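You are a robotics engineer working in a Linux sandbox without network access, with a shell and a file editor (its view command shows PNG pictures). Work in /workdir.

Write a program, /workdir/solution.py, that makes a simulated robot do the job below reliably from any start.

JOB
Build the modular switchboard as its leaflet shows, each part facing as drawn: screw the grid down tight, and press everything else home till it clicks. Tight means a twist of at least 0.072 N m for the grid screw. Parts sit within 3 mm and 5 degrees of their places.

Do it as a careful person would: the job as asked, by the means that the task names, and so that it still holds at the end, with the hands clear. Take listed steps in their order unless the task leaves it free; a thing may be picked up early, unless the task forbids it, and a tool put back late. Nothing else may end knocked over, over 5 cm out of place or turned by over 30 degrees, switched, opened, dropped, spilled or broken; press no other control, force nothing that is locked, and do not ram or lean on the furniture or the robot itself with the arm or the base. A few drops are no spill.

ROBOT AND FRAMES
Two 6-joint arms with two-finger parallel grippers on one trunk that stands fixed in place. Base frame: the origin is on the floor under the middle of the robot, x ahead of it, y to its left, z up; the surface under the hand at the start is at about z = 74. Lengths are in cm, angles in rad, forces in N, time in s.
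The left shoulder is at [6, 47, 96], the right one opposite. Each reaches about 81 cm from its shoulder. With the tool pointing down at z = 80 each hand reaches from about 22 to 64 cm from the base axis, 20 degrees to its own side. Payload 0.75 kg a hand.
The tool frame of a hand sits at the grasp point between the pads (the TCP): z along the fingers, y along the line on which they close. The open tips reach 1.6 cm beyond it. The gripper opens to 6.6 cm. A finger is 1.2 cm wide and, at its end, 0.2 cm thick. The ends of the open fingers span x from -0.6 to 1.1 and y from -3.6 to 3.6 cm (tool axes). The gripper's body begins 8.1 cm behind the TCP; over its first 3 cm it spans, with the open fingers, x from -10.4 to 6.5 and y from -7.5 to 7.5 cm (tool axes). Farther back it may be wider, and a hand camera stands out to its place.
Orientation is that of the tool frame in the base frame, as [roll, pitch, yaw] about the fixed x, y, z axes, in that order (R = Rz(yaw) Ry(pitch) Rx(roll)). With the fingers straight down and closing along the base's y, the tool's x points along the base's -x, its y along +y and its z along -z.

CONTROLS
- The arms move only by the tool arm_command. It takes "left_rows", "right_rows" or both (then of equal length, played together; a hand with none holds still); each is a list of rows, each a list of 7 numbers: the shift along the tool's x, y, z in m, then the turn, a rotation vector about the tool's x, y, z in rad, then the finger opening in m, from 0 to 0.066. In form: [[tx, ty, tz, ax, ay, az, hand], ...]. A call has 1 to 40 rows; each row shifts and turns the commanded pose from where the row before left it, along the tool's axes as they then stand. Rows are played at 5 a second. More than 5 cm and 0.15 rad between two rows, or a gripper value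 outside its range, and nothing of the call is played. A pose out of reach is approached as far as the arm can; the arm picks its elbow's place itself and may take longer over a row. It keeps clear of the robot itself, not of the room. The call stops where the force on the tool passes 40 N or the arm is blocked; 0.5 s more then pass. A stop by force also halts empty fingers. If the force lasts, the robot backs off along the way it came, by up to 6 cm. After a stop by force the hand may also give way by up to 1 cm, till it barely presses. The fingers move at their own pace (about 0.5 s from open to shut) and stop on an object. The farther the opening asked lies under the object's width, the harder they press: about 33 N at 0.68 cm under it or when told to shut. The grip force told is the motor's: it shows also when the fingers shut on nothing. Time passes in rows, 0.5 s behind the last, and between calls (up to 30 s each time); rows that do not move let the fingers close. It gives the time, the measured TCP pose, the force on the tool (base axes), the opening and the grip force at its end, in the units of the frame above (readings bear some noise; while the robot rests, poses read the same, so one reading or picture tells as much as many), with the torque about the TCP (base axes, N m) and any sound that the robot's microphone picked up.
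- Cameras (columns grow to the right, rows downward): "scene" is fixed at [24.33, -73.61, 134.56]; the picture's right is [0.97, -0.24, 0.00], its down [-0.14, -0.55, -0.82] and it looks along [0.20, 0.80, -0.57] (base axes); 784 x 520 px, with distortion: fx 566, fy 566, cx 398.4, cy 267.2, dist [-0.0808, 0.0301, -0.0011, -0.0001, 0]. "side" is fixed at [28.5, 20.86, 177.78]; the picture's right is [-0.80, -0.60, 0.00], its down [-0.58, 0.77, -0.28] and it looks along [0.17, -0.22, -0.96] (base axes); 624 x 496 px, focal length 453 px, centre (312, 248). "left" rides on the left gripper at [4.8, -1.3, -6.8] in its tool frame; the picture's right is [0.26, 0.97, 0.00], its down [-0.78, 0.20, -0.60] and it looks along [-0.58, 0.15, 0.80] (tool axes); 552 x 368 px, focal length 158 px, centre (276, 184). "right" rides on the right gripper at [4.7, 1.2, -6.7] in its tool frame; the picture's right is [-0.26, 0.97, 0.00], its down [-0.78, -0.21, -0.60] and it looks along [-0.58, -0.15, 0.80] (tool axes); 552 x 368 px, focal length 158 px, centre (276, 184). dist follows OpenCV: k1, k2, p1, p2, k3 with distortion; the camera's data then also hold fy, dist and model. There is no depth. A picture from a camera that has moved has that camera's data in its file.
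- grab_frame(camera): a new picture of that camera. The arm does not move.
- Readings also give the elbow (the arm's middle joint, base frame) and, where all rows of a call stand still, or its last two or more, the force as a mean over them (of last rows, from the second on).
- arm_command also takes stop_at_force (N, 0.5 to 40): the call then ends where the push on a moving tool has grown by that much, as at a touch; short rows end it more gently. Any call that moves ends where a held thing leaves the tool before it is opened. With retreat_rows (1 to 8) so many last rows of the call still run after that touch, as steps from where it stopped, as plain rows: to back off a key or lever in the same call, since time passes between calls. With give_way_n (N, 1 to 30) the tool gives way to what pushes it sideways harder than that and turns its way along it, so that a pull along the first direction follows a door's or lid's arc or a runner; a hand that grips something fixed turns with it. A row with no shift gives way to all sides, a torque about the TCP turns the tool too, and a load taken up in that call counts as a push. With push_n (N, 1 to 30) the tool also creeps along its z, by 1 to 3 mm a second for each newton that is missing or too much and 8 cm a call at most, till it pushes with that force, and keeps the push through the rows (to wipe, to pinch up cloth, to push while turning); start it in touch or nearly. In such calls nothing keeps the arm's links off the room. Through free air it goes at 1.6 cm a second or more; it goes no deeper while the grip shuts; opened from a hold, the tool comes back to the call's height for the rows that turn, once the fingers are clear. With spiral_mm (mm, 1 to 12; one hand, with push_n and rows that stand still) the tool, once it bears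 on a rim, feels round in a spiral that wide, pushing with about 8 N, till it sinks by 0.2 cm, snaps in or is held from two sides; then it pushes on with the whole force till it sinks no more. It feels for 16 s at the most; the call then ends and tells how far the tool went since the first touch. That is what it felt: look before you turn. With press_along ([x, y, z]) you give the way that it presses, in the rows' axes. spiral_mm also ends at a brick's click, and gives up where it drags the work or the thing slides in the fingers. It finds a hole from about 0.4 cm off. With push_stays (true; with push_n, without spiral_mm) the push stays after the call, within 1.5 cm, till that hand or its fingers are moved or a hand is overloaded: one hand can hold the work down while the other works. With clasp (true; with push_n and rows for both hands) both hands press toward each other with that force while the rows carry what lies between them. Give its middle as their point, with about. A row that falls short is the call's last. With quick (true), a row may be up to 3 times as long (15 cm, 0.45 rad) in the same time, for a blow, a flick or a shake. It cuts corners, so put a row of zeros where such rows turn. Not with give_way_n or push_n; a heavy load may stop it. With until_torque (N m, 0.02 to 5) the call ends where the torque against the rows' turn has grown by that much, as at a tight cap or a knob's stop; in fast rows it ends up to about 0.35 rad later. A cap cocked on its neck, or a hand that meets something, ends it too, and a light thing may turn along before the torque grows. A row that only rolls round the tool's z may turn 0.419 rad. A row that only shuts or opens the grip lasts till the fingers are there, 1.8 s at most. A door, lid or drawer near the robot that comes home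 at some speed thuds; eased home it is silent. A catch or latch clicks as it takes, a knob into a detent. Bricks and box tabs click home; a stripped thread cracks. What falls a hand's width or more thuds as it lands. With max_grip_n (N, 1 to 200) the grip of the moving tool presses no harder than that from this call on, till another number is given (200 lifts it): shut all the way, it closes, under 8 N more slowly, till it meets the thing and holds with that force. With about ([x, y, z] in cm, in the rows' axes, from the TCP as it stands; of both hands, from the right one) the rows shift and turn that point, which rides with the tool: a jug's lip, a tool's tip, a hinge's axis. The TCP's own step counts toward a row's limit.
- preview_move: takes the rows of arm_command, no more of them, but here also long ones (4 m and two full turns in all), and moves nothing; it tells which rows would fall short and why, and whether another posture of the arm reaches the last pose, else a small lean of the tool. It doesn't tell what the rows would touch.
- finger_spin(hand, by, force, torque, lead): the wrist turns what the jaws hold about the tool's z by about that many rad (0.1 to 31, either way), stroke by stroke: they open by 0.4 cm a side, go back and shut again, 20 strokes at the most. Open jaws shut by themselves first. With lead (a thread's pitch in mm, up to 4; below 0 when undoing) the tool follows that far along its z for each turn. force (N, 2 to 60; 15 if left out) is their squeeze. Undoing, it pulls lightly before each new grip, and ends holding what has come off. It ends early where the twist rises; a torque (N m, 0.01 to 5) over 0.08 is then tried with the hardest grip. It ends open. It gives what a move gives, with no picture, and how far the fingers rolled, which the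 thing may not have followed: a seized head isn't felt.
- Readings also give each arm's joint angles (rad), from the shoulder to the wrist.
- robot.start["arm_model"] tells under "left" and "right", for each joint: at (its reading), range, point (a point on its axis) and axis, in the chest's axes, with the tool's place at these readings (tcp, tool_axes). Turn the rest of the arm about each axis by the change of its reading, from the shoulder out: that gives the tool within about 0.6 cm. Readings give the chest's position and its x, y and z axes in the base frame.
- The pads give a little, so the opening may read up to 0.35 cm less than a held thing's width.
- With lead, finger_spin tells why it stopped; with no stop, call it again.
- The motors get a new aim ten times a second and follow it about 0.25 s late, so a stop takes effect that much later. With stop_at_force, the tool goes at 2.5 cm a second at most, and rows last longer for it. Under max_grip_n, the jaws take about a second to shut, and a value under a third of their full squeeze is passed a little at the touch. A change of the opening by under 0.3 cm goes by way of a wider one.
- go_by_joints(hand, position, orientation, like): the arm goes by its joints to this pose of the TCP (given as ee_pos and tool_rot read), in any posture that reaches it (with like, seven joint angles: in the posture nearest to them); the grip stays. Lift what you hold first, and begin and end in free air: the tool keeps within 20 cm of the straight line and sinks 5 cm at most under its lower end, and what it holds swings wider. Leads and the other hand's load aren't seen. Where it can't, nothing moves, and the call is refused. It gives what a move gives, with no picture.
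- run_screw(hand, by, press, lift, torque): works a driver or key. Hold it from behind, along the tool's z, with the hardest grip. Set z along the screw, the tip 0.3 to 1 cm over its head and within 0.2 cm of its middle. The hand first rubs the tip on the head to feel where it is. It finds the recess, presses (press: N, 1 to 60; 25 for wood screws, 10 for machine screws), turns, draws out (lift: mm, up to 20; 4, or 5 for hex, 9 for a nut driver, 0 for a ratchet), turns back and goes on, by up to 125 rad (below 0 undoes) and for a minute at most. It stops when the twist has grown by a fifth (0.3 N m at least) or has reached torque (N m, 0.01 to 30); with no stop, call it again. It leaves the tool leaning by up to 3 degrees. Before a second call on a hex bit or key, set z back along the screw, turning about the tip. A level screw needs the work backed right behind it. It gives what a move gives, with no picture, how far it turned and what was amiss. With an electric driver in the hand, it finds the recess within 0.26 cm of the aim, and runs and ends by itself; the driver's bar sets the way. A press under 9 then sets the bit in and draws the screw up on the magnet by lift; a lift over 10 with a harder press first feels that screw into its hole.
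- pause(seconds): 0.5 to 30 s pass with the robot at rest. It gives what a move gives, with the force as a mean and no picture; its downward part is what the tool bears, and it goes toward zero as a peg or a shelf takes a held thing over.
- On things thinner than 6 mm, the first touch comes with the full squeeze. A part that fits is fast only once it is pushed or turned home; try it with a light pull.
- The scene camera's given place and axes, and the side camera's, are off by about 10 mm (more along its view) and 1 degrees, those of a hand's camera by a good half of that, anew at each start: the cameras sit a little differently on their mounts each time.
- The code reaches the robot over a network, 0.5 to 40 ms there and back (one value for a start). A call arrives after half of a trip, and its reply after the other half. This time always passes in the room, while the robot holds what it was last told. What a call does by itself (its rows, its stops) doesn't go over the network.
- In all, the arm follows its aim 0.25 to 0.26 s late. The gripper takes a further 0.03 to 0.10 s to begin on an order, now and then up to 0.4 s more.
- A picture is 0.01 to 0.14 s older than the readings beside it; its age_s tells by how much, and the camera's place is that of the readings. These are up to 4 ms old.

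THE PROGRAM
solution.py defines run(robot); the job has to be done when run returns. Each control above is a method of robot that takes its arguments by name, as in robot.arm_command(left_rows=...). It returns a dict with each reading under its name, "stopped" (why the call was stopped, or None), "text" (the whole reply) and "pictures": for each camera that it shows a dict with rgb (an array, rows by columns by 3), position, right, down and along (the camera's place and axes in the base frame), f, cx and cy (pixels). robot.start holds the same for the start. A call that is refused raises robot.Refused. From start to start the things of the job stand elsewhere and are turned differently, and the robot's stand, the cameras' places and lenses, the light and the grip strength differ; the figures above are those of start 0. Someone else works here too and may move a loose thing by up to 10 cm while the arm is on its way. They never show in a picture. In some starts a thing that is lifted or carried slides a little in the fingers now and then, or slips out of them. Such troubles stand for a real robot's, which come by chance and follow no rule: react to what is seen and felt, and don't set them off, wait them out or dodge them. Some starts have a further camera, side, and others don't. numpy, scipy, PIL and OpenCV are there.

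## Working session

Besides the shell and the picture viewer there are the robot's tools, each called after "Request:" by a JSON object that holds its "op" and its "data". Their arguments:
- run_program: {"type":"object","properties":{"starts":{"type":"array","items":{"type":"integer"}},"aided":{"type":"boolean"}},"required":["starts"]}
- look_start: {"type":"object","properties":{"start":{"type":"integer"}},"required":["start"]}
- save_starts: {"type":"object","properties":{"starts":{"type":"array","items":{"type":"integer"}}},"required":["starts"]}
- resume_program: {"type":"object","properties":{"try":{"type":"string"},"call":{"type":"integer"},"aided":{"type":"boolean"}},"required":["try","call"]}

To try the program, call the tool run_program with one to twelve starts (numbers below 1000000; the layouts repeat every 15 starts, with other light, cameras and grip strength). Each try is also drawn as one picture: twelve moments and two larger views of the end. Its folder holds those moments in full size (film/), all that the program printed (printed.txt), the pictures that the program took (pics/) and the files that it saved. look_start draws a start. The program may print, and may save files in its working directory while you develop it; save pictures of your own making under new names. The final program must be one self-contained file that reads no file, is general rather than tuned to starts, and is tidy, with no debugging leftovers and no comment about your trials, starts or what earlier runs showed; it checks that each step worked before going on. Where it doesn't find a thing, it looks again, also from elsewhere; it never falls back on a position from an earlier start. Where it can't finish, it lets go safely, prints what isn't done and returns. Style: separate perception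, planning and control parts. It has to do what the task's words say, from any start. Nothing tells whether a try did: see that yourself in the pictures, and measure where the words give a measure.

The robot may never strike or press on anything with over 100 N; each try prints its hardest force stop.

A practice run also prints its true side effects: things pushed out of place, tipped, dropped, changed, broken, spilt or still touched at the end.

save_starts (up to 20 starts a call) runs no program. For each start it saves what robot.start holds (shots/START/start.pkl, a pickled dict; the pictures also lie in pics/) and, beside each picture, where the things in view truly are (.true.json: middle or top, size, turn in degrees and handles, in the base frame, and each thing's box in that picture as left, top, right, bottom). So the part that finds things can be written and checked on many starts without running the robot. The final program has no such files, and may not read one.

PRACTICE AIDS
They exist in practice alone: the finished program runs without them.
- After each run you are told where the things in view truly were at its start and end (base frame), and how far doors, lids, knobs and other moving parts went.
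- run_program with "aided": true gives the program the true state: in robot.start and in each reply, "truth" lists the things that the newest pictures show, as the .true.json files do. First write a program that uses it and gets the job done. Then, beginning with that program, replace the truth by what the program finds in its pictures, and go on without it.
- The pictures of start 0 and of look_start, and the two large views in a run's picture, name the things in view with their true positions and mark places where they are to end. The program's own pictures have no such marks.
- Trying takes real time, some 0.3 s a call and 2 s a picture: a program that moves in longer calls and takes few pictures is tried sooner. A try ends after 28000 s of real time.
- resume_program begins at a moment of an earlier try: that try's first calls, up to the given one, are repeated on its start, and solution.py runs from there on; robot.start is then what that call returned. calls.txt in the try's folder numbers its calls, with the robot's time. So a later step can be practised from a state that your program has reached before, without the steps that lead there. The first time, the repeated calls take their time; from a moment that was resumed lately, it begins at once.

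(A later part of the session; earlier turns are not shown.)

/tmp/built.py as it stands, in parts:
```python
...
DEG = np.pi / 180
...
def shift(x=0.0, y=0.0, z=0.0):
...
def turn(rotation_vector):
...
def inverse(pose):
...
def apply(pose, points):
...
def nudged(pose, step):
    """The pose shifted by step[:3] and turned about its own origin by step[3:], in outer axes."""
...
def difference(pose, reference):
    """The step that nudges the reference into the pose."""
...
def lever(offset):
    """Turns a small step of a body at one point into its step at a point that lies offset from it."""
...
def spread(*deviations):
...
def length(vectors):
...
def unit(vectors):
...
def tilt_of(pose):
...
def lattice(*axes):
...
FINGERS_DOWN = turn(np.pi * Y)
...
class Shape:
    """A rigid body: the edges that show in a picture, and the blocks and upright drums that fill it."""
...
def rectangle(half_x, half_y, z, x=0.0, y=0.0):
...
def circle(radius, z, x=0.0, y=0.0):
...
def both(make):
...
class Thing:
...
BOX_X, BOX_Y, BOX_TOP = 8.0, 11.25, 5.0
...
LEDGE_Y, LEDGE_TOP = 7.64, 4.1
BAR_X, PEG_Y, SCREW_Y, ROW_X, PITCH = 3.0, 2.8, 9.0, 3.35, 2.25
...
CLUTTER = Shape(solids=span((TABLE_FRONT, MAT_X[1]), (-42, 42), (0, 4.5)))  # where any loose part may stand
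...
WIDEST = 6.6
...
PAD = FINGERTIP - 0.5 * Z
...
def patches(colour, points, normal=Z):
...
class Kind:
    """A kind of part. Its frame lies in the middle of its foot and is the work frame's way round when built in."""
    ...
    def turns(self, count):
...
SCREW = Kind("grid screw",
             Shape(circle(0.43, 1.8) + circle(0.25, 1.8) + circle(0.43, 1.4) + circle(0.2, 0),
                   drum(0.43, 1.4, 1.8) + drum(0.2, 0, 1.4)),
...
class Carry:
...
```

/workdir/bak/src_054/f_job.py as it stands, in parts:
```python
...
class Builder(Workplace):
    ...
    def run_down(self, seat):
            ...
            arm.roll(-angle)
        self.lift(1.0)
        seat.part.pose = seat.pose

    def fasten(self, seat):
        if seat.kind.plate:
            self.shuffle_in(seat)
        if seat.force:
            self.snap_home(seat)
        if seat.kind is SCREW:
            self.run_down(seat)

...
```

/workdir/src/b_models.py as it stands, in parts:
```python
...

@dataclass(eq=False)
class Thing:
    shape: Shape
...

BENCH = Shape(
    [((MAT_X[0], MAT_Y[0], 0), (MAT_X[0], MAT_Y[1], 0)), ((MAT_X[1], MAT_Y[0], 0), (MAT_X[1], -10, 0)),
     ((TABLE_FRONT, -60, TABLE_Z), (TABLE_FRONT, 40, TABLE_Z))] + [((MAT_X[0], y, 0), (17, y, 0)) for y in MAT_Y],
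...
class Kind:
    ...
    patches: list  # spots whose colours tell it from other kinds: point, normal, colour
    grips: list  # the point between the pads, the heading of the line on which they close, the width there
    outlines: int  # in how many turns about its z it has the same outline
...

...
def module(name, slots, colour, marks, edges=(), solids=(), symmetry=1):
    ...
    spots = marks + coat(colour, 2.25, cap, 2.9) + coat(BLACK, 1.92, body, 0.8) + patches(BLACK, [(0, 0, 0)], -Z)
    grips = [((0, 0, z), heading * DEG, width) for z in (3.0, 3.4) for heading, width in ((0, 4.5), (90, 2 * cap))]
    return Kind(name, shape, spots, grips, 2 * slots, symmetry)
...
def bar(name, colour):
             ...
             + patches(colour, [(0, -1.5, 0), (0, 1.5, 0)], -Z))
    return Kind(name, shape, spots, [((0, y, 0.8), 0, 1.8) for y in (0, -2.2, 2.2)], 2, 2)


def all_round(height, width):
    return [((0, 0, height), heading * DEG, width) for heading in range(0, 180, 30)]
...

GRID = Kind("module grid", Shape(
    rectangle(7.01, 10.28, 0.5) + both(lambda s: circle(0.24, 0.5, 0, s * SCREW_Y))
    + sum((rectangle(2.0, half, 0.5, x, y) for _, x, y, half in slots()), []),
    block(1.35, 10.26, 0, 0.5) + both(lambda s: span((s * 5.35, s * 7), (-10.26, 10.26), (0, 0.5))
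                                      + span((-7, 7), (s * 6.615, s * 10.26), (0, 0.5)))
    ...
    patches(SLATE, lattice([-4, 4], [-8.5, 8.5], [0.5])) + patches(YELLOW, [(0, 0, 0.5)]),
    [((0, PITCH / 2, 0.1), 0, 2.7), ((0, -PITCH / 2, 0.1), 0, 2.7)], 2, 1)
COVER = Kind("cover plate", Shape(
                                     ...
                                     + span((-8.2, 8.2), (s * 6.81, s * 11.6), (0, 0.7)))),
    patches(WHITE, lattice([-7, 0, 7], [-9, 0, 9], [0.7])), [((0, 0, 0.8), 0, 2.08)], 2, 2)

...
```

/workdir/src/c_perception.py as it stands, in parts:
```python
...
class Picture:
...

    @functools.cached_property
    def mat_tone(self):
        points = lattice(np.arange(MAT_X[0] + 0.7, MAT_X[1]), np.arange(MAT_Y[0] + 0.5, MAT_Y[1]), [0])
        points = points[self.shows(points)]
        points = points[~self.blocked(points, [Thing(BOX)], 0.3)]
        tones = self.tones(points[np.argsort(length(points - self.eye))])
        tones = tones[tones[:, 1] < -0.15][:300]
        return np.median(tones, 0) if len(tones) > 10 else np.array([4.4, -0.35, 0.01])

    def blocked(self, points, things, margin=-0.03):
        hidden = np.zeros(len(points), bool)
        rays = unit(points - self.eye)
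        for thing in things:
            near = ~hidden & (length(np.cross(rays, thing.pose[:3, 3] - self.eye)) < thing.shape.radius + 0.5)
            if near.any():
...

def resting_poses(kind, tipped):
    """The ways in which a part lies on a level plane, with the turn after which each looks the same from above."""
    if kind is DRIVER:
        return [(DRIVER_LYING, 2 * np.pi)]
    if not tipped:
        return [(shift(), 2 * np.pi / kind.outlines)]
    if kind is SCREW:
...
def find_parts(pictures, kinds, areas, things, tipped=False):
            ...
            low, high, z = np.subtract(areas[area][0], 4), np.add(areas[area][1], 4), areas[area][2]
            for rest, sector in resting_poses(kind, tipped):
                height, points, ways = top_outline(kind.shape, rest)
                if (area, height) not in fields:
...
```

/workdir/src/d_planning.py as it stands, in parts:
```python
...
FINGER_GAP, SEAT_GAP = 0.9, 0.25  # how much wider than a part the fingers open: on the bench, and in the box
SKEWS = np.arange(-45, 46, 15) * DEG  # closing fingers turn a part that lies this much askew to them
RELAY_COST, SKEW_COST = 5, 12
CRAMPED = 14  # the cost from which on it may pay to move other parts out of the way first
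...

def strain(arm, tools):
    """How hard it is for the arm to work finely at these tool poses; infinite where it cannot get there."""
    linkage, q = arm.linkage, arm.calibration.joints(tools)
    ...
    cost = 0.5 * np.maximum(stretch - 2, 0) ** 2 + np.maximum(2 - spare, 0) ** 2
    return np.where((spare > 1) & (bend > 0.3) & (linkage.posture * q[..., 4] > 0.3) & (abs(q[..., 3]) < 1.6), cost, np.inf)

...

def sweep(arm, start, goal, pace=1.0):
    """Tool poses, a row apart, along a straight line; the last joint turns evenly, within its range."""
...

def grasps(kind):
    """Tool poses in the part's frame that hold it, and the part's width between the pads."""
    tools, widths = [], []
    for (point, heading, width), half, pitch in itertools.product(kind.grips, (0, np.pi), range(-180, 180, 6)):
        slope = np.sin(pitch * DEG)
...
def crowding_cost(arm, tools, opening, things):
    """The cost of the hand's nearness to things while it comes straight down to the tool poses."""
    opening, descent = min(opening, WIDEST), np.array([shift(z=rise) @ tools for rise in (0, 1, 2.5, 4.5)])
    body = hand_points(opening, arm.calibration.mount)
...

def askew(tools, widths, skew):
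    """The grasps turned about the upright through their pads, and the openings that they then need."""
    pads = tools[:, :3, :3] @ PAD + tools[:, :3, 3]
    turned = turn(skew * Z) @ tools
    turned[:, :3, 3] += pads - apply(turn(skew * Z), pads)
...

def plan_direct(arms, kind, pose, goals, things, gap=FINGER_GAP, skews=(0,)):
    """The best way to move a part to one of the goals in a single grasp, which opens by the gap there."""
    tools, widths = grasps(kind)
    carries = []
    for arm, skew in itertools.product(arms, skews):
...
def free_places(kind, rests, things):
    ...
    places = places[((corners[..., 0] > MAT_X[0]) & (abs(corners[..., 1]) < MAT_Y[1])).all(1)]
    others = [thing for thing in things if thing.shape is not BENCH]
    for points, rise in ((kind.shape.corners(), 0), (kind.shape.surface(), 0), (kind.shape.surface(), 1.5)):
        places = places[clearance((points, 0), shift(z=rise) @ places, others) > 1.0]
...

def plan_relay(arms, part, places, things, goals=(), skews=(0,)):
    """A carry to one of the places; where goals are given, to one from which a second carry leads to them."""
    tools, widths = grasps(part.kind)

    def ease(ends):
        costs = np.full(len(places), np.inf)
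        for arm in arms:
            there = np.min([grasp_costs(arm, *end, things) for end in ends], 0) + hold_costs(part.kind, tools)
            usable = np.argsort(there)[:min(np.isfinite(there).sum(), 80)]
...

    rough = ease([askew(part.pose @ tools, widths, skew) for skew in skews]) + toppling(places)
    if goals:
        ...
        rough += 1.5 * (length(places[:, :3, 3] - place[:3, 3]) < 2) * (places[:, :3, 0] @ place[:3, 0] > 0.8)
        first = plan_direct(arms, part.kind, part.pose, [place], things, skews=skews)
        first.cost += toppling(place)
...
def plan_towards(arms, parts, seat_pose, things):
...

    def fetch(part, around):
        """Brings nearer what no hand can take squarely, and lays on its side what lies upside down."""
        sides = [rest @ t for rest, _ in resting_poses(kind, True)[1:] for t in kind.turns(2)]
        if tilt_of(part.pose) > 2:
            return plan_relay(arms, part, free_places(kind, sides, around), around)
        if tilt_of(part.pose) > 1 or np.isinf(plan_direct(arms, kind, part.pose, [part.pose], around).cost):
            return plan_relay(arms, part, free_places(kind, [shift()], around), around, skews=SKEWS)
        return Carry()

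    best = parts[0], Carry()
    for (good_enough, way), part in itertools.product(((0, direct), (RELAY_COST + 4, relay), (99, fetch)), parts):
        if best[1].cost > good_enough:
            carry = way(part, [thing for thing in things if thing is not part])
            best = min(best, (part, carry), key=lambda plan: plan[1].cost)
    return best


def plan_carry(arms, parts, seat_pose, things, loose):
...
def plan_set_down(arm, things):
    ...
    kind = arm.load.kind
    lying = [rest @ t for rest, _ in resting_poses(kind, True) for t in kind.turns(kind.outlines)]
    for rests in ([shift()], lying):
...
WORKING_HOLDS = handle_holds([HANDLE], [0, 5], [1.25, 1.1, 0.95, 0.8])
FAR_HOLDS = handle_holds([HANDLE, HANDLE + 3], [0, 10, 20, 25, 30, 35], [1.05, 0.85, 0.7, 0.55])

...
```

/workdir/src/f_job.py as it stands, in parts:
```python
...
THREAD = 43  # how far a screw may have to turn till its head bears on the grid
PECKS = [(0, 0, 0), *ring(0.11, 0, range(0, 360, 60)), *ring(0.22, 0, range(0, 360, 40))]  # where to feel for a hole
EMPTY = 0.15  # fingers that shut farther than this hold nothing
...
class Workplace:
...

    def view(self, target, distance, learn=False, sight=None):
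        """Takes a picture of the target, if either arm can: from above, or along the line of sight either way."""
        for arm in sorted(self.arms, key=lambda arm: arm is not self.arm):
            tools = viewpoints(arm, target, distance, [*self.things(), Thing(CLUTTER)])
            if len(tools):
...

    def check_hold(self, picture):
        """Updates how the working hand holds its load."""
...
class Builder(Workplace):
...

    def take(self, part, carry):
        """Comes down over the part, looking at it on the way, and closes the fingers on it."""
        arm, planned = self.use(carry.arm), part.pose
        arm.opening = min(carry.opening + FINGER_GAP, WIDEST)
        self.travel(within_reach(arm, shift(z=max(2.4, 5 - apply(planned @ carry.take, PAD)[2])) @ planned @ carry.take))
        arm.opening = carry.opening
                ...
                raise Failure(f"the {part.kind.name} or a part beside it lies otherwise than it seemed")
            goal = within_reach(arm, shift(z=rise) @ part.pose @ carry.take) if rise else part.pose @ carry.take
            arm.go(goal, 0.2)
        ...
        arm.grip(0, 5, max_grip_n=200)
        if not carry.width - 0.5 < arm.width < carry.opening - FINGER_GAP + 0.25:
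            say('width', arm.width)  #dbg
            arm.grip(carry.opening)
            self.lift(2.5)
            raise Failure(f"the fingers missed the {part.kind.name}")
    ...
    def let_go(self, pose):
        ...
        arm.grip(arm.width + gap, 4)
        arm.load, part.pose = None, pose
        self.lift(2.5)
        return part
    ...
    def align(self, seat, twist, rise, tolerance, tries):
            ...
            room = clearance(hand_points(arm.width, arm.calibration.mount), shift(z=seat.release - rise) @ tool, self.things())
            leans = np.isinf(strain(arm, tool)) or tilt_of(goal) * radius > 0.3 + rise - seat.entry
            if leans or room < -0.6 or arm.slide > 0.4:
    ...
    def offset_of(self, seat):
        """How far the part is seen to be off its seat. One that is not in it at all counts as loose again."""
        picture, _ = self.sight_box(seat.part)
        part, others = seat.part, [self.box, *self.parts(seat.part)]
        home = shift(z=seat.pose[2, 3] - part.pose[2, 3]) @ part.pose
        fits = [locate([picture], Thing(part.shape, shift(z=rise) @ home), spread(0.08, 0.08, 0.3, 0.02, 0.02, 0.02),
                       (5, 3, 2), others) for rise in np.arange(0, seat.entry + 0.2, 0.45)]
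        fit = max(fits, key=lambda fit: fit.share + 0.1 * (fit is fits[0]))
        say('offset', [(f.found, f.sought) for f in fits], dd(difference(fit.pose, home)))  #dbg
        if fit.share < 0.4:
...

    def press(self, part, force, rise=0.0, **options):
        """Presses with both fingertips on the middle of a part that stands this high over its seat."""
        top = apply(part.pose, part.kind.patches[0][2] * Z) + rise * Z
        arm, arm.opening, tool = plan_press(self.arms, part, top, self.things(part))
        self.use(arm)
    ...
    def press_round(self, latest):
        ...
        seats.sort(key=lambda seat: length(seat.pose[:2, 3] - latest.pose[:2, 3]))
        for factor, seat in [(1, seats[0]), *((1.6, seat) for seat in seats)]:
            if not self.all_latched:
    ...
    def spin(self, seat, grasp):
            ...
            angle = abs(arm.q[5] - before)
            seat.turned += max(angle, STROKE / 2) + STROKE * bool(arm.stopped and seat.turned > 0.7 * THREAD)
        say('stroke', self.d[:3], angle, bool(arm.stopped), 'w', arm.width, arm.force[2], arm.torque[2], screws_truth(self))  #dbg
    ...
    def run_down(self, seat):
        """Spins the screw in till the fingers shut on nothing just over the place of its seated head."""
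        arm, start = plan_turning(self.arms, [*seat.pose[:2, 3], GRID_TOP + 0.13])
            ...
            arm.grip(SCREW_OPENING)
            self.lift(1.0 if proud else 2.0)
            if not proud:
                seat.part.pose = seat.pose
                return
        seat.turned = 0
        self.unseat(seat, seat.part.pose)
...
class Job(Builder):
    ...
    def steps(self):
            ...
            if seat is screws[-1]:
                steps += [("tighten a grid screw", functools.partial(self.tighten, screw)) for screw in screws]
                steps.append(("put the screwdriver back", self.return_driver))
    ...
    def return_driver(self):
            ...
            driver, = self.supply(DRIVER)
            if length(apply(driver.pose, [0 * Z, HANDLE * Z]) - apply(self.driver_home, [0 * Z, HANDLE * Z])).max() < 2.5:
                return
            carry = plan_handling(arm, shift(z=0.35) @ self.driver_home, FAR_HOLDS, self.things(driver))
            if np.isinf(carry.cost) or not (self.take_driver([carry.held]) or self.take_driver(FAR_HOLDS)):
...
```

```bash
cd /workdir && cat > /tmp/a.py <<'E'
from dev.ed import sub
# ---- models
sub('b','''BENCH = Shape(
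''','''RIM = Shape(rectangle(BOX_X - 0.02, BOX_Y - 0.01, BOX_TOP - 0.013))  # the outline of the box's rounded top edge

BENCH = Shape(
''')
sub('b','''    grips: list  # the point between the pads, the heading of the line on which they close, the width there''',
'''    grips: list  # the point between the pads, the line on which they close, the width there''')
sub('b','''    grips = [((0, 0, z), heading * DEG, width) for z in (3.0, 3.4) for heading, width in ((0, 4.5), (90, 2 * cap))]''',
'''    grips = [((0, 0, z), line, width) for z in (3.0, 3.4) for line, width in ((X, 4.5), (Y, 2 * cap))]''')
sub('b','''    return Kind(name, shape, spots, [((0, y, 0.8), 0, 1.8) for y in (0, -2.2, 2.2)], 2, 2)
...
    return [(radius * np.cos(angle * DEG), radius * np.sin(angle * DEG), z) for angle in angles]
''','''    grips = [((0, y, 0.8), X, 1.8) for y in (0, -2.2, 2.2)] + [((0, y, 0.5), Z, 1.0) for y in (-3, 3)]
    return Kind(name, shape, spots, grips, 2, 2)


def ring(radius, z, angles=(0, 90, 180, 270)):
    return [(radius * np.cos(angle * DEG), radius * np.sin(angle * DEG), z) for angle in angles]


def all_round(height, width):
    return [((0, 0, height), line, width) for line in ring(1, 0, range(0, 180, 30))]
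''')
sub('b','''GRID = Kind("module grid", Shape(
...
for _, x, y, half in slots()), []),
''','''SLOT_EDGES = sum((rectangle(2.0, half, 0.5, x, y) for _, x, y, half in slots()), [])
GRID = Kind("module grid", Shape(
    rectangle(7.01, 10.28, 0.5) + both(lambda s: circle(0.24, 0.5, 0, s * SCREW_Y)) + SLOT_EDGES,
''')
sub('b',"[((0, PITCH / 2, 0.1), 0, 2.7), ((0, -PITCH / 2, 0.1), 0, 2.7)]","[((0, PITCH / 2, 0.1), X, 2.7), ((0, -PITCH / 2, 0.1), X, 2.7)]")
sub('b',"[((0, 0, 0.8), 0, 2.08)]","[((0, 0, 0.8), X, 2.08)]")
# ---- planning
sub('d','''SKEWS = np.arange(-45, 46, 15) * DEG  # closing fingers turn a part that lies this much askew to them
''','''# Manners of taking a part: how far the fingers are skewed and leant against it, which closing undoes, and their gap.
SQUARE = (0, 0, FINGER_GAP)
AWKWARD = [*lattice(np.arange(-45, 46, 15) * DEG, [0], [FINGER_GAP]), *lattice([0], np.arange(-20, 21, 10) * DEG, [0.4])]
''')
sub('d','''def strain(arm, tools):
    """How hard it is for the arm to work finely at these tool poses; infinite where it cannot get there."""''','''def strain(arm, tools, reserve=1.0):
    """How hard it is for the arm to work finely at these tool poses; infinite where it has not that much in reserve."""''')
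sub('d','''    return np.where((spare > 1) & (bend > 0.3) & (linkage.posture * q[..., 4] > 0.3) & (abs(q[..., 3]) < 1.6), cost, np.inf)''',
'''    spare = np.min([spare, bend / 0.3, linkage.posture * q[..., 4] / 0.3, (2.2 - abs(q[..., 3])) / 0.6], 0)
    return np.where(spare > reserve, cost, np.inf)''')
sub('d','''def sweep(arm''','''def backed_off(tools, distance):
    """The tool poses drawn back upwards, square to the line on which the fingers close."""
    closing, result = tools[..., :3, 1], tools.copy()
    result[..., :3, 3] += distance * unit(Z - closing * closing[..., 2:])
    return result


def sweep(arm''')
sub('d','''def grasps(kind):
...
(tools[:, 2, 0] > -0.15)
''','''@functools.cache
def grasps(kind):
    """Tool poses in the part's frame that hold it, the part's width between the pads, and what speaks against each."""
    tools, widths, costs = [], [], []
    for (point, line, width), half, pitch in itertools.product(kind.grips, (0, np.pi), np.arange(-180, 180, 6) * DEG):
        across = shift(*point) @ turn(unit(np.cross(X, line)) * np.arccos(line[0])) @ turn((half + np.pi / 2) * Z)
        steep = kind is SCREW and abs(np.sin(pitch)) > 0.6
        for setback in (0, 0.28 * np.sign(pitch))[:1 + steep]:  # keeps the tips off the mat where a screw lies
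            tools.append(across @ shift(setback) @ turn(pitch * Y) @ FINGERS_DOWN @ shift(*-PAD))
            widths.append(width)
            shallow, shaft_hidden = point[2] > kind.grips[0][0][2], kind is SCREW and tools[-1][2, 0] > -0.15
            costs.append(8 * shallow + 12 * (setback != 0) + 1.5 * shaft_hidden)
    return np.array(tools), np.array(widths), np.array(costs)
''')
sub('d','''while it comes straight down to the tool poses."""
    opening, descent = min(opening, WIDEST), np.array([shift(z=rise) @ tools for rise in (0, 1, 2.5, 4.5)])''','''while it comes down to the tool poses."""
    opening, descent = min(opening, WIDEST), np.array([backed_off(tools, rise) for rise in (0, 1, 2.5, 4.5)])''')
sub('d','''def askew(tools, widths, skew):
...
np.cos(skew) + FINGER_GAP
''','''def askew(tools, widths, skew, lean, gap):
    """The grasps skewed about the upright through their pads and leant sideways, and the openings that they need."""
    turned, sideways = tools.copy(), unit(np.cross(tools[:, :3, 1], Z))
    turned[:, :3, :3] = Rotation.from_rotvec(skew * Z + lean * sideways).as_matrix() @ tools[:, :3, :3]
    turned[:, :3, 3] += (tools[:, :3, :3] - turned[:, :3, :3]) @ PAD
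    return turned, (widths + 2.3 * abs(np.sin(skew))) / np.cos(skew) + 0.5 * abs(lean) + gap
''')
sub('d','''def plan_direct(arms, kind, pose, goals, things, gap=FINGER_GAP, skews=(0,)):
...
hold_costs(kind, tools)
''','''def plan_direct(arms, kind, pose, goals, things, gap=FINGER_GAP, manners=(SQUARE,)):
    """The best way to move a part to one of the goals in a single grasp, which opens by the gap there."""
    tools, widths, drawbacks = grasps(kind)
    carries = []
    for arm, manner in itertools.product(arms, manners):
        takes, openings = askew(pose @ tools, widths, *manner)
        costs = grasp_costs(arm, takes, openings, things) + SKEW_COST * length(np.subtract(manner, SQUARE)) + drawbacks
''')
sub('d','''    others = [thing for thing in things if thing.shape is not BENCH]
''','''    places = np.random.default_rng(0).permutation(places)[:12_000]
    others = [thing for thing in things if thing.shape is not BENCH]
''')
sub('d','''def plan_relay(arms, part, places, things, goals=(), skews=(0,)):''','''def plan_relay(arms, part, places, things, goals=(), manners=(SQUARE,)):''')
sub('d','''    tools, widths = grasps(part.kind)

    def ease''','''    tools, widths, drawbacks = grasps(part.kind)

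    def ease''')
sub('d',"+ hold_costs(part.kind, tools)","+ drawbacks")
sub('d',"askew(part.pose @ tools, widths, skew) for skew in skews","askew(part.pose @ tools, widths, *manner) for manner in manners")
sub('d',"things, skews=skews)","things, manners=manners)")
sub('d','''    def fetch(part, around):
...
(99, fetch)), parts):''','''    def fetch(part, around):
        """Stands up what has fallen, and brings nearer what no hand can take squarely."""
        if tilt_of(part.pose) > 0.1 or np.isinf(plan_direct(arms, kind, part.pose, [part.pose], around).cost):
            return plan_relay(arms, part, free_places(kind, [shift()], around), around, manners=AWKWARD)
        return Carry()

    def roll_over(part, around):
        """Lays what has fallen on its side, at a place where another grasp can stand it up."""
        if tilt_of(part.pose) > 0.6 and not kind.plate:
            sides = [rest @ t for rest in lying_poses(kind) if tilt_of(rest) < 2 for t in kind.turns(2)]
            upright = [shift(-4, 0, 10) @ t for t in kind.turns(4)]
            return plan_relay(arms, part, free_places(kind, sides, around), around, upright, AWKWARD)
        return Carry()

    best = parts[0], Carry()
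    ways = (0, direct), (RELAY_COST + 4, relay), (99, fetch), (99, roll_over)
    for (good_enough, way), part in itertools.product(ways, parts):''')
sub('d',"for rest, _ in resting_poses(kind, True) for t in kind.turns(kind.outlines)]","for rest in lying_poses(kind) for t in kind.turns(kind.outlines)]")
sub('d','''    tools, widths = grasps(part.kind)
    tools, openings''','''    tools, widths, _ = grasps(part.kind)
    tools, openings''')
sub('c','''def resting_poses(kind, tipped):
...
    return poses


''','')
sub('b','''@dataclass(eq=False)
class Seat:''','''def lying_poses(kind):
    """The ways in which a part can rest on a level plane, other than upright."""
    if kind in (SCREW, DRIVER):
        return [SCREW_LYING if kind is SCREW else DRIVER_LYING]
    poses = []
    for rotation in (np.pi * X, np.pi / 2 * X, np.pi / 2 * Y)[:2 + (kind.outlines == 2)]:
        corners = apply(turn(rotation), kind.shape.edges.reshape(-1, 3))
        middle = (corners.min(0) + corners.max(0)) / 2
        poses.append(shift(-middle[0], -middle[1], -corners[:, 2].min()) @ turn(rotation))
    return poses


@dataclass(eq=False)
class Seat:''')
sub('c','''            for rest, sector in resting_poses(kind, tipped):
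''','''            lying = tipped or kind is DRIVER
            for rest, sector in [(rest, 2 * np.pi) for rest in lying_poses(kind)] if lying else [(shift(), 2 * np.pi / kind.outlines)]:
''')
# ---- job
sub('f','''    def view(self, target, distance, learn=False, sight=None):
...
                self.use(arm)
''','''    def view(self, target, distance, learn=False, sight=None, across=None):
        """Takes a picture of the target, if either arm can: from above, or along the line of sight either way.

        Where a line across is given, the picture's long side follows it.
        """
        for arm in sorted(self.arms, key=lambda arm: arm is not self.arm):
            tools = viewpoints(arm, target, distance, [*self.things(), Thing(CLUTTER)])
            if len(tools):
                cameras = tools @ arm.calibration.mount
                rays = unit(target - cameras[:, :3, 3])
                askew = length(tools[:, :2, 2]) if sight is None else 2 * abs(abs(rays @ sight) - 0.75)
                if across is not None:
                    askew += 2 * length(np.cross(cameras[:, :3, 0], across))
                self.use(arm)
''')
sub('f','''    def check_hold(self, picture):''','''    def grid_offset(self, pictures):
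        """How these pictures show the grid to be shifted and turned against the box's rim."""
        slots, screws = Thing(Shape(SLOT_EDGES), shift(z=LEDGE_TOP)), self.parts(self.grid)
        for picture in pictures:
            picture.camera = inverse(self.grid_play) @ picture.camera
            about_box = lever(picture.eye - BOX_TOP * Z)
            doubt = about_box @ spread(0.1, 0.1, 0.1, 0.01, 0.01, 0.01) @ about_box.T
            picture.camera = locate_camera([(picture, [slots])], doubt, (4, 3, 2, 2), screws).pose
        rim = locate(pictures, Thing(RIM), spread(0.1, 0.1, 0.02, 1e-4, 1e-4, 0.01), (4, 3, 2, 2), screws)
        say('grid', dd(difference(inverse(rim.pose), shift())), rim.found, rim.sought, np.diag(rim.information)[:2] ** -0.5)  #dbg
        return difference(inverse(rim.pose), shift()) * [1, 1, 0, 0, 0, 1]

    def sight_grid(self):
        """Finds how the grid lies in the box from two pictures, one across it and one along it. Gives its offset."""
        pictures = [picture for line in (X, Y) for picture in self.view(BOX_TOP * Z, 13, across=line)]
        if not pictures:
            raise Failure("no camera gets over the box")
        offset = self.grid_offset(pictures)
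        self.grid.pose = nudged(shift(z=LEDGE_TOP), offset)
        return offset

    def check_hold(self, picture):''')
sub('f','''    def take(self, part, carry):''','''    def back_off(self):
        self.arm.go(within_reach(self.arm, backed_off(self.arm.tool, 2.5)), 0.25)

    def take(self, part, carry):''')
sub('f','''shift(z=max(2.4, 5 - apply(planned @ carry.take, PAD)[2])) @ planned @ carry.take))''','''backed_off(goal, max(2.4, 5 - apply(goal, PAD)[2]))))''')
sub('f','''        arm, planned = self.use(carry.arm), part.pose
''','''        arm, planned, goal = self.use(carry.arm), part.pose, part.pose @ carry.take
''')
sub('f',"within_reach(arm, shift(z=rise) @ part.pose @ carry.take) if rise","within_reach(arm, backed_off(part.pose @ carry.take, rise)) if rise")
sub('f','''        if not carry.width - 0.5 < arm.width < carry.opening - FINGER_GAP + 0.25:
            say('width', arm.width)  #dbg
            arm.grip(carry.opening)
            self.lift(2.5)''','''        if not 0.88 * carry.width - 0.35 < arm.width < max(carry.opening - FINGER_GAP, carry.width) + 0.25:
            say('width', arm.width)  #dbg
            arm.grip(carry.opening)
            self.back_off()''')
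sub('f','''        arm.load, part.pose = None, pose
        self.lift(2.5)''','''        arm.load, part.pose = None, pose
        self.back_off()''')
sub('f',"            leans = np.isinf(strain(arm, tool)) or","            leans = np.isinf(strain(arm, tool, 0.4)) or")
sub('f','''        picture, _ = self.sight_box(seat.part)
        part, others = seat.part, [self.box, *self.parts(seat.part)]
        home = shift(z=seat.pose[2, 3] - part.pose[2, 3]) @ part.pose
''','''        picture, _ = self.sight_box(seat.part)
        part, others = seat.part, [self.box, *self.parts(seat.part)]
        home = shift(z=seat.pose[2, 3] - part.pose[2, 3]) @ part.pose
        if length(self.arm.tool[:2, 3] - home[:2, 3]) > 3:
            self.view(apply(home, part.shape.high * Z), 13)
            picture, _ = self.sight_box(seat.part)
''')
sub('f','''    def press(self, part, force, rise=0.0, **options):
...
            self.press(seat.part, 2.5, offset[2], spiral_mm=3)
''','''    def touch(self, part, rise):
        """Sets both fingertips on the middle of a part that stands this high over its seat. Gives the tool's pose."""
        top = apply(part.pose, part.kind.patches[0][2] * Z) + rise * Z
        arm, arm.opening, tool = plan_press(self.arms, part, top, self.things(part))
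        self.use(arm)
        self.travel(within_reach(arm, shift(z=2) @ tool))
        tool = self.sight_box(part)[1] @ tool
        arm.go(shift(z=0.9) @ tool, 0.2)
        arm.settle(shift(z=0.9) @ tool)
        arm.go(shift(z=0.1) @ tool, 0.1)
        return tool

    def press(self, part, force, rise=0.0):
        self.touch(part, rise)  #final
        tool = self.touch(part, rise)  #dbg
        self.arm.push(force, 10)
        say('press', force, dd(difference(self.arm.tool, tool)), self.arm.force)  #dbg
        self.lift(2.5)

    def shuffle_in(self, seat):
        """Drags a plate that hangs on a rim with the fingertips till it drops in.

        The cover hangs by the end that has to move outwards, the grid by the end that has to move inwards.
        """
        for attempt in range(7):
            pose, offset = self.offset_of(seat)
            if offset[2] + 6 * abs(offset[3:5]).sum() < seat.entry - 0.33:
                return
            if attempt == 6 or length(offset[:2]) + 10 * abs(offset[5]) > 0.8:
                self.unseat(seat, pose)
            way = np.sign(offset[0]) * (-1) ** (attempt + 1) * X
            if length(offset[3:5]) > 1.2 * DEG:
                way = unit(np.cross(Z, offset[3:])) * (1 if seat.kind is COVER else -1)
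            tool = shift(z=-0.4) @ self.touch(seat.part, offset[2])
            self.arm.follow([shift(*step * way) @ tool for step in np.linspace(-0.05, 0.6 + 0.1 * attempt, 14)])
            say('drag', way, dd(difference(self.arm.tool, tool)), self.arm.force)  #dbg
            self.lift(2.5)

    def centre_grid(self):
        """Shifts the grid under its slack screws to the middle of the box; elsewhere the cover would jam the modules."""
        def misfit(offset):
            return (abs(offset[:2]) * [1, 0.8]).max() + 6 * abs(offset[5])

        for tolerance in (0.035, 0.04, 0.045, 0.05, 0.06):
            offset = self.sight_grid()
            if misfit(offset) < tolerance:
                return
            carry = plan_direct(self.arms, GRID, self.grid.pose, [self.grid.pose], self.things(self.grid))
            arm, goal = self.use(carry.arm), self.grid.pose @ carry.take
            arm.opening = carry.opening
            self.travel(within_reach(arm, shift(z=2) @ goal))
            goal = self.sight_box()[1] @ goal
            arm.go(goal, 0.2)
            arm.settle(goal)
            bias = self.grid_offset([self.sight_box()[0]]) - offset
            arm.grip(carry.width - 0.4)
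            for attempt in range(16):
                offset = self.grid_offset([self.sight_box()[0]]) - bias
                if misfit(offset) < 0.02 + 0.002 * attempt:
                    break
                goal = nudged(goal, difference(arm.tool, goal) * [1, 1, 0, 0, 0, 1] - offset)
                arm.settle(goal, learn=False)
            arm.grip(carry.opening)
            self.back_off()
        raise Failure("the grid does not get into the middle of the box")
''')
sub('f','''        for factor, seat in [(1, seats[0]), *((1.6, seat) for seat in seats)]:''','''        for factor, seat in [(1, seats[0]), *((1.6, seat) for seat in seats * 2)]:''')
sub('f','''            seat.turned += max(angle, STROKE / 2) + STROKE * bool(arm.stopped and seat.turned > 0.7 * THREAD)''',
'''            resists = arm.stopped or arm.width < EMPTY
            seat.turned += max(angle, STROKE / 2) + 2 * STROKE * bool(resists and seat.turned > 0.7 * THREAD)''')
sub('f','''        """Spins the screw in till the fingers shut on nothing just over the place of its seated head."""''',
'''        """Spins the screw in till the fingers shut on nothing just over its seated head, and leaves it slack."""''')
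sub('f','''            self.lift(1.0 if proud else 2.0)
            if not proud:
                seat.part.pose = seat.pose
                return
''','''            self.lift(1.0)
            if not proud:
                seat.part.pose = seat.pose
                arm.roll(SLACK)
                self.pinch(seat, start @ turn(SLACK * Z) @ shift(-0.15))
                arm.roll(-SLACK, 0.15)
                say('slack', arm.width, screws_truth(self))  #dbg
                arm.grip(SCREW_OPENING)
                return self.lift(2.5)
''')
sub('f','''PECKS = [''','''SLACK = 0.9  # how far a screw is turned back so that the grid can still be shifted under it
PECKS = [''')
sub('f','''                steps += [("tighten a grid screw"''','''                steps.append(("centre the grid", self.centre_grid))
                steps += [("tighten a grid screw"''')
sub('f','''.max() < 2.5:
                return
''','''.max() < 2.5:
                return self.sight_grid()
''')
sub('d',"handle_holds([HANDLE, HANDLE + 3]","handle_holds([HANDLE, HANDLE + 2]")
E
python3 - < /tmp/a.py; cat dev/t20.py; cat > dev/x_grid.py <<'E'
def experiment(robot):
    J=restored(robot)
    for seat in J.seats[3:5]: seat.turned=99;J.run_down(seat)
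    J.centre_grid()
    for seat in J.seats[3:5]: J.persist(functools.partial(J.tighten,seat));say(screws_truth(J))
    J.return_driver()
E
python3 dev/build.py dev/x_grid.py "state='057_start57/state6.pkl'" fails=3
```

```text
from dev.S import *
import dev.S as S
S._SAY[0]=''
for b in sorted(set(BOXES.values())):
    J=builder(22);arm,eye=J.arms
    for a in J.arms: a.calibration.values[12:14]+=np.array(b)-BOXES[7]
    J.loose=[p for p in J.loose if p.kind is not GRID];J.built=[Part(GRID,J.seats[2].pose)]
    home=shift(15.25,5.8)@DRIVER_LYING;print(b,end=' ')
    def show(c): 
        if np.isinf(c.cost): return 'none'
        T=c.goal@c.take;return f'c{c.cost:.0f} s{strain(arm,T):.1f} d{1.63-apply(c.held,HANDLE*Z)[2]:.2f} p{np.degrees(-np.arcsin(c.held[2,2])):.0f} r{np.degrees(np.arcsin(T[2,1])):.0f}'
    c=plan_handling(arm,home,WORKING_HOLDS,J.things());print(show(c),'|',show(plan_handling(arm,home,FAR_HOLDS,J.things())),'|',show(plan_handling(arm,DRIVER_RELAY,WORKING_HOLDS,J.things())))
    arm.load=Part(DRIVER,handle_holds([HANDLE],[8],[1.1])[0]);arm.linkage.posture=-1
    for y in (-9,9):
        head=np.array([0,y,5.]);q=arm.calibration.joints(np.array([driving_pose(arm,arm.load.pose,head+r*Z,h) for h,r in ((.84,0),(0,0),(0,11))]));J.arm=eye;eye.opening=eye.width=.5
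        try: V=plan_watching(eye,Picture(dict(rgb=np.zeros((368,552,3)),f=158,cx=276,cy=184),None,.5,eye.calibration.mount,shift()),head,J.things()+driving_room(arm,head)+[Thing(CLUTTER)])
        except Failure: V=[]
        R=[(v@eye.calibration.mount)[:3,3]-head for v in V]
        print('   ',y,'q2',q[:,2],'q4',q[:,4],[(int(length(r)),int(np.degrees(np.arctan2(r[1],r[0]))),int(np.degrees(np.arcsin(unit(r)[2])))) for r in R],[eye.calibration.joints(v)[3:].round(1).tolist() for v in V],end='')
        th=J.things()+driving_room(arm,head)+[Thing(CLUTTER)]
        for a,b in ((eye.rest,V[0]),(V[0],V[1]),(V[1],V[0]),(V[1],eye.rest),(V[0],eye.rest)) if V else ():
            eye.q=eye.calibration.joints(a)
            try: r=route(eye,b,th);print('',len(r),round(clearance(eye.body(),np.array(r),th).min(),1),end='')
            except Failure: print(' NOWAY',end='')
        print()
2817 lines
```

Request:
{"op": "resume_program", "data": {"try": "057_start57", "call": 646, "aided": true}}

```text
start 57: the program ran to its end; ended at 1155 s after 262 calls; force stops 0; side effects: none; picture: runs/059_start57/film.png
truly, at the start (base frame, cm): grey module grid middle [36.2, 39.0, 77.6], turned -90.0 degrees; blue neutral bar middle [52.2, -8.5, 75.9], turned -90.0 degrees; green earth bar middle [57.2, -8.5, 75.9], turned -90.0 degrees; grid screw middle [47.1, -9.9, 76.1], turned 86.0 degrees; grid screw middle [38.6, -28.3, 76.1], turned 46.0 degrees; amber indicator module middle [39.2, -22.6, 76.9], turned 93.0 degrees; white rocker switch middle [26.4, 5.7, 75.7], turned -9.0 degrees; white rocker switch middle [40.0, -17.4, 76.9], turned -90.0 degrees; white rocker switch middle [30.9, -22.8, 76.9], turned -63.0 degrees; fan regulator middle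 [48.5, -19.7, 77.4], turned -122.0 degrees; red power switch middle [32.5, -17.4, 76.9], turned -90.0 degrees; socket module middle [32.0, -10.4, 76.9], turned 53.0 degrees; cream blank module middle [28.6, -3.5, 76.9], turned 44.0 degrees; white rocker switch middle [40.2, -9.4, 76.9], turned -89.0 degrees; grey bell push middle [43.7, -5.0, 76.9], turned 71.0 degrees; white cover plate middle [51.8, 39.0, 77.7], turned -90.0 degrees
truly, at the end (base frame, cm): grey module grid middle [40.3, 12.1, 79.5], turned -90.0 degrees; blue neutral bar middle [43.2, 12.0, 76.5], turned -91.0 degrees; green earth bar middle [37.2, 12.0, 76.5], turned -90.0 degrees; grid screw middle [40.2, 3.0, 79.3], turned 20.0 degrees; grid screw middle [40.3, 21.0, 79.3], turned 132.0 degrees; amber indicator module middle [39.2, -22.6, 76.9], turned 93.0 degrees; white rocker switch middle [26.4, 5.7, 75.7], turned -9.0 degrees; white rocker switch middle [40.0, -17.4, 76.9], turned -90.0 degrees; white rocker switch middle [30.9, -22.8, 76.9], turned -63.0 degrees; fan regulator middle [48.5, -19.7, 77.4], turned -122.0 degrees; red power switch middle [32.5, -17.4, 76.9], turned -90.0 degrees; socket module middle [32.0, -10.4, 76.9], turned 53.0 degrees; cream blank module middle [28.6, -3.5, 76.9], turned 44.0 degrees; white rocker switch middle [40.2, -9.4, 76.9], turned -89.0 degrees; grey bell push middle [43.7, -5.0, 76.9], turned 71.0 degrees; white cover plate middle [51.8, 39.0, 77.7], turned -90.0 degrees
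le "solution.py", line 2801, in run
    try: globals().get('experiment',_run)(R)
         ~~~~~~~~~~~~~~~~~~~~~~~~~~~~~~~~^^^
  File "solution.py", line 2810, in experiment
    J.centre_grid()
    ~~~~~~~~~~~~~^^
  File "solution.py", line 2362, in centre_grid
    raise Failure("the grid does not get into the middle of the box")
<run_path>.Failure: the grid does not get into the middle of the box
```

```bash
cd /workdir; grep -vE " look | turn |friction" runs/059*/say.txt | cut -c1-130
```

```text
[6] proud 0.0 [0.05 0.08 0. ]
[14] slack 0.78 [(20.0, 79.3)]
[22] proud 0.0 [-0.03 0.05 -0.03]
[30] slack 0.73 [(20.0, 79.3), (132.0, 79.3)]
[38] grid <-9 7 0|-0.0 0.0 0.1> 95 96 [0.01 0.02]
[44] grid <-9 6 1|0.0 0.0 0.0> 42 46 [0.01 0.07]
[46] grid <-8 4 1|0.0 0.0 0.0> 38 43 [0.01 0.09]
[48] grid <-8 5 1|0.0 0.0 0.0> 39 43 [0.01 0.1 ]
[50] grid <-8 6 1|0.0 0.0 0.1> 41 43 [0.01 0.08]
[52] grid <-7 6 1|0.0 0.0 0.1> 40 42 [0.01 0.08]
[54] grid <-7 4 1|0.0 0.0 0.1> 40 43 [0.01 0.09]
[56] grid <-6 5 1|0.0 0.0 0.1> 38 42 [0.01 0.09]
[58] grid <-6 4 1|0.0 0.0 0.1> 37 42 [0.01 0.09]
[60] grid <-6 5 1|0.0 0.0 0.2> 38 42 [0.01 0.08]
[62] grid <-5 5 1|0.0 0.0 0.1> 38 42 [0.01 0.08]
[64] grid <-5 2 1|0.0 0.0 0.1> 35 42 [0.01 0.11]
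[66] grid <-5 4 1|0.0 0.0 0.2> 37 42 [0.01 0.09]
[68] grid <-5 6 1|0.0 0.0 0.2> 40 42 [0.01 0.08]
[70] grid <-5 3 1|0.0 0.0 0.2> 36 42 [0.01 0.1 ]
[72] grid <-4 3 1|0.0 0.0 0.2> 36 42 [0.01 0.11]
[74] grid <-4 3 1|0.0 0.0 0.2> 36 42 [0.01 0.11]
[76] grid <-4 3 1|0.0 0.0 0.2> 38 42 [0.01 0.09]
[85] grid <-4 5 0|-0.0 0.0 0.3> 101 102 [0.01 0.02]
[91] grid <-3 -0 1|0.0 -0.0 0.2> 34 45 [0.01 0.13]
[93] grid <-3 1 1|0.0 0.0 0.2> 33 42 [0.01 0.14]
[95] grid <-3 -1 1|-0.0 0.0 0.2> 33 42 [0.01 0.13]
[97] grid <-3 -1 1|-0.0 0.0 0.2> 32 42 [0.01 0.14]
[99] grid <-3 1 0|-0.0 0.0 0.2> 33 42 [0.01 0.12]
[101] grid <-3 -1 0|-0.0 0.0 0.2> 32 42 [0.01 0.18]
[103] grid <-3 -2 0|-0.0 0.0 0.2> 34 42 [0.01 0.16]
[105] grid <-3 -2 1|-0.0 0.0 0.2> 35 42 [0.01 0.17]
[107] grid <-4 -0 1|-0.0 0.0 0.2> 32 42 [0.01 0.15]
[109] grid <-4 -0 1|-0.0 0.0 0.2> 32 42 [0.01 0.14]
[111] grid <-4 -0 1|-0.0 0.0 0.2> 32 42 [0.01 0.15]
[113] grid <-4 1 1|-0.0 0.0 0.2> 33 42 [0.01 0.13]
[115] grid <-4 1 1|-0.0 0.0 0.2> 33 42 [0.01 0.14]
[117] grid <-4 -0 1|0.0 0.0 0.2> 32 42 [0.01 0.15]
[119] grid <-3 -1 1|-0.0 0.0 0.2> 32 42 [0.01 0.15]
[121] grid <-3 -1 1|-0.0 0.0 0.2> 32 42 [0.01 0.15]
[123] grid <-3 -1 1|-0.0 0.0 0.2> 32 42 [0.01 0.16]
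[132] grid <-3 4 1|-0.0 0.0 0.3> 100 102 [0.01 0.02]
[138] grid <-3 5 1|0.0 0.0 0.2> 39 46 [0.01 0.07]
[140] grid <-3 3 1|-0.0 0.0 0.2> 38 43 [0.01 0.09]
[142] grid <-3 4 1|0.0 0.0 0.2> 41 43 [0.01 0.07]
[144] grid <-3 4 0|0.0 0.0 0.2> 41 43 [0.01 0.07]
[146] grid <-3 4 0|0.0 0.0 0.2> 39 43 [0.01 0.08]
[148] grid <-3 4 1|0.0 0.0 0.2> 42 43 [0.01 0.07]
[150] grid <-2 4 1|0.0 0.0 0.2> 40 43 [0.01 0.08]
[152] grid <-2 4 1|0.0 0.0 0.2> 40 43 [0.01 0.08]
[154] grid <-2 4 1|0.0 0.0 0.2> 39 43 [0.01 0.09]
[156] grid <-2 4 1|0.0 0.0 0.2> 39 43 [0.01 0.08]
[158] grid <-2 3 0|0.0 0.0 0.2> 38 43 [0.01 0.09]
[160] grid <-2 3 0|0.0 0.0 0.2> 36 42 [0.01 0.1 ]
[162] grid <-2 3 1|0.0 0.0 0.2> 38 43 [0.01 0.1 ]
[164] grid <-2 3 1|0.0 0.0 0.2> 38 43 [0.01 0.09]
[166] grid <-2 3 0|0.0 0.0 0.2> 37 43 [0.01 0.1 ]
[174] grid <-2 4 0|-0.0 0.0 0.3> 101 101 [0.01 0.02]
[180] grid <-2 1 1|0.0 -0.0 0.2> 33 45 [0.01 0.12]
[182] grid <-2 0 0|0.0 -0.0 0.2> 32 42 [0.01 0.15]
[184] grid <-2 0 0|-0.0 0.0 0.2> 33 42 [0.01 0.12]
[186] grid <-1 -3 1|-0.0 0.0 0.2> 35 42 [0.01 0.12]
[188] grid <-2 -3 1|-0.0 0.0 0.2> 40 42 [0.01 0.12]
[190] grid <-2 -2 1|-0.0 0.0 0.2> 35 42 [0.01 0.13]
[192] grid <-3 -2 1|-0.0 0.0 0.2> 34 42 [0.01 0.13]
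[194] grid <-3 -2 1|-0.0 0.0 0.2> 34 42 [0.01 0.13]
[196] grid <-3 1 1|-0.0 0.0 0.1> 33 42 [0.01 0.12]
[198] grid <-3 2 1|-0.0 0.0 0.1> 35 42 [0.01 0.11]
[200] grid <-3 1 1|-0.0 0.0 0.1> 35 42 [0.01 0.11]
[202] grid <-3 1 1|-0.0 0.0 0.1> 35 42 [0.01 0.11]
[204] grid <-3 3 1|0.0 0.0 0.2> 35 42 [0.01 0.11]
[206] grid <-3 3 1|-0.0 0.0 0.1> 35 42 [0.01 0.09]
[208] grid <-3 3 1|-0.0 0.0 0.1> 36 42 [0.01 0.09]
[210] grid <-3 3 1|-0.0 0.0 0.1> 36 42 [0.01 0.09]
[212] grid <-3 3 1|-0.0 0.0 0.1> 36 42 [0.01 0.09]
[221] grid <-4 4 1|-0.0 0.0 0.3> 99 100 [0.01 0.02]
[227] grid <-3 4 1|0.0 -0.0 0.1> 37 46 [0.01 0.09]
[229] grid <-1 1 1|0.0 0.0 0.3> 35 42 [0.01 0.11]
[231] grid <-1 3 1|0.0 0.0 0.2> 36 42 [0.01 0.09]
[233] grid <-1 2 0|0.0 0.0 0.3> 34 42 [0.01 0.1 ]
[235] grid <-1 2 1|0.0 0.0 0.3> 35 42 [0.01 0.09]
[237] grid <-1 1 1|0.0 0.0 0.3> 35 42 [0.01 0.11]
[239] grid <-0 1 1|0.0 0.0 0.3> 34 42 [0.01 0.11]
[241] grid <-0 2 1|0.0 0.0 0.3> 35 42 [0.01 0.1 ]
[243] grid <-0 1 1|0.0 0.0 0.3> 34 42 [0.01 0.1 ]
[245] grid <-0 1 1|0.0 0.0 0.3> 34 42 [0.01 0.1 ]
[247] grid <-0 2 1|0.0 0.0 0.3> 35 42 [0.01 0.1 ]
[249] grid <-0 2 1|0.0 0.0 0.3> 36 42 [0.01 0.09]
[251] grid <-0 2 1|0.0 0.0 0.3> 36 42 [0.01 0.1 ]
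[253] grid <-0 1 1|0.0 0.0 0.3> 35 42 [0.01 0.1 ]
[255] grid <-0 1 1|0.0 0.0 0.3> 35 42 [0.01 0.1 ]
[257] grid <-0 2 1|0.0 0.0 0.3> 36 42 [0.01 0.09]
[259] grid <-0 3 1|0.0 0.0 0.3> 37 42 [0.01 0.09]
[262] Traceback (most recent call last): File "solution.py", line 2801, in run try: globals().get('experiment',_run)(R) ~~~~~~~~~~
[262] END clock 1155.3 real 251.6 cpu 30.47 MB 149
```

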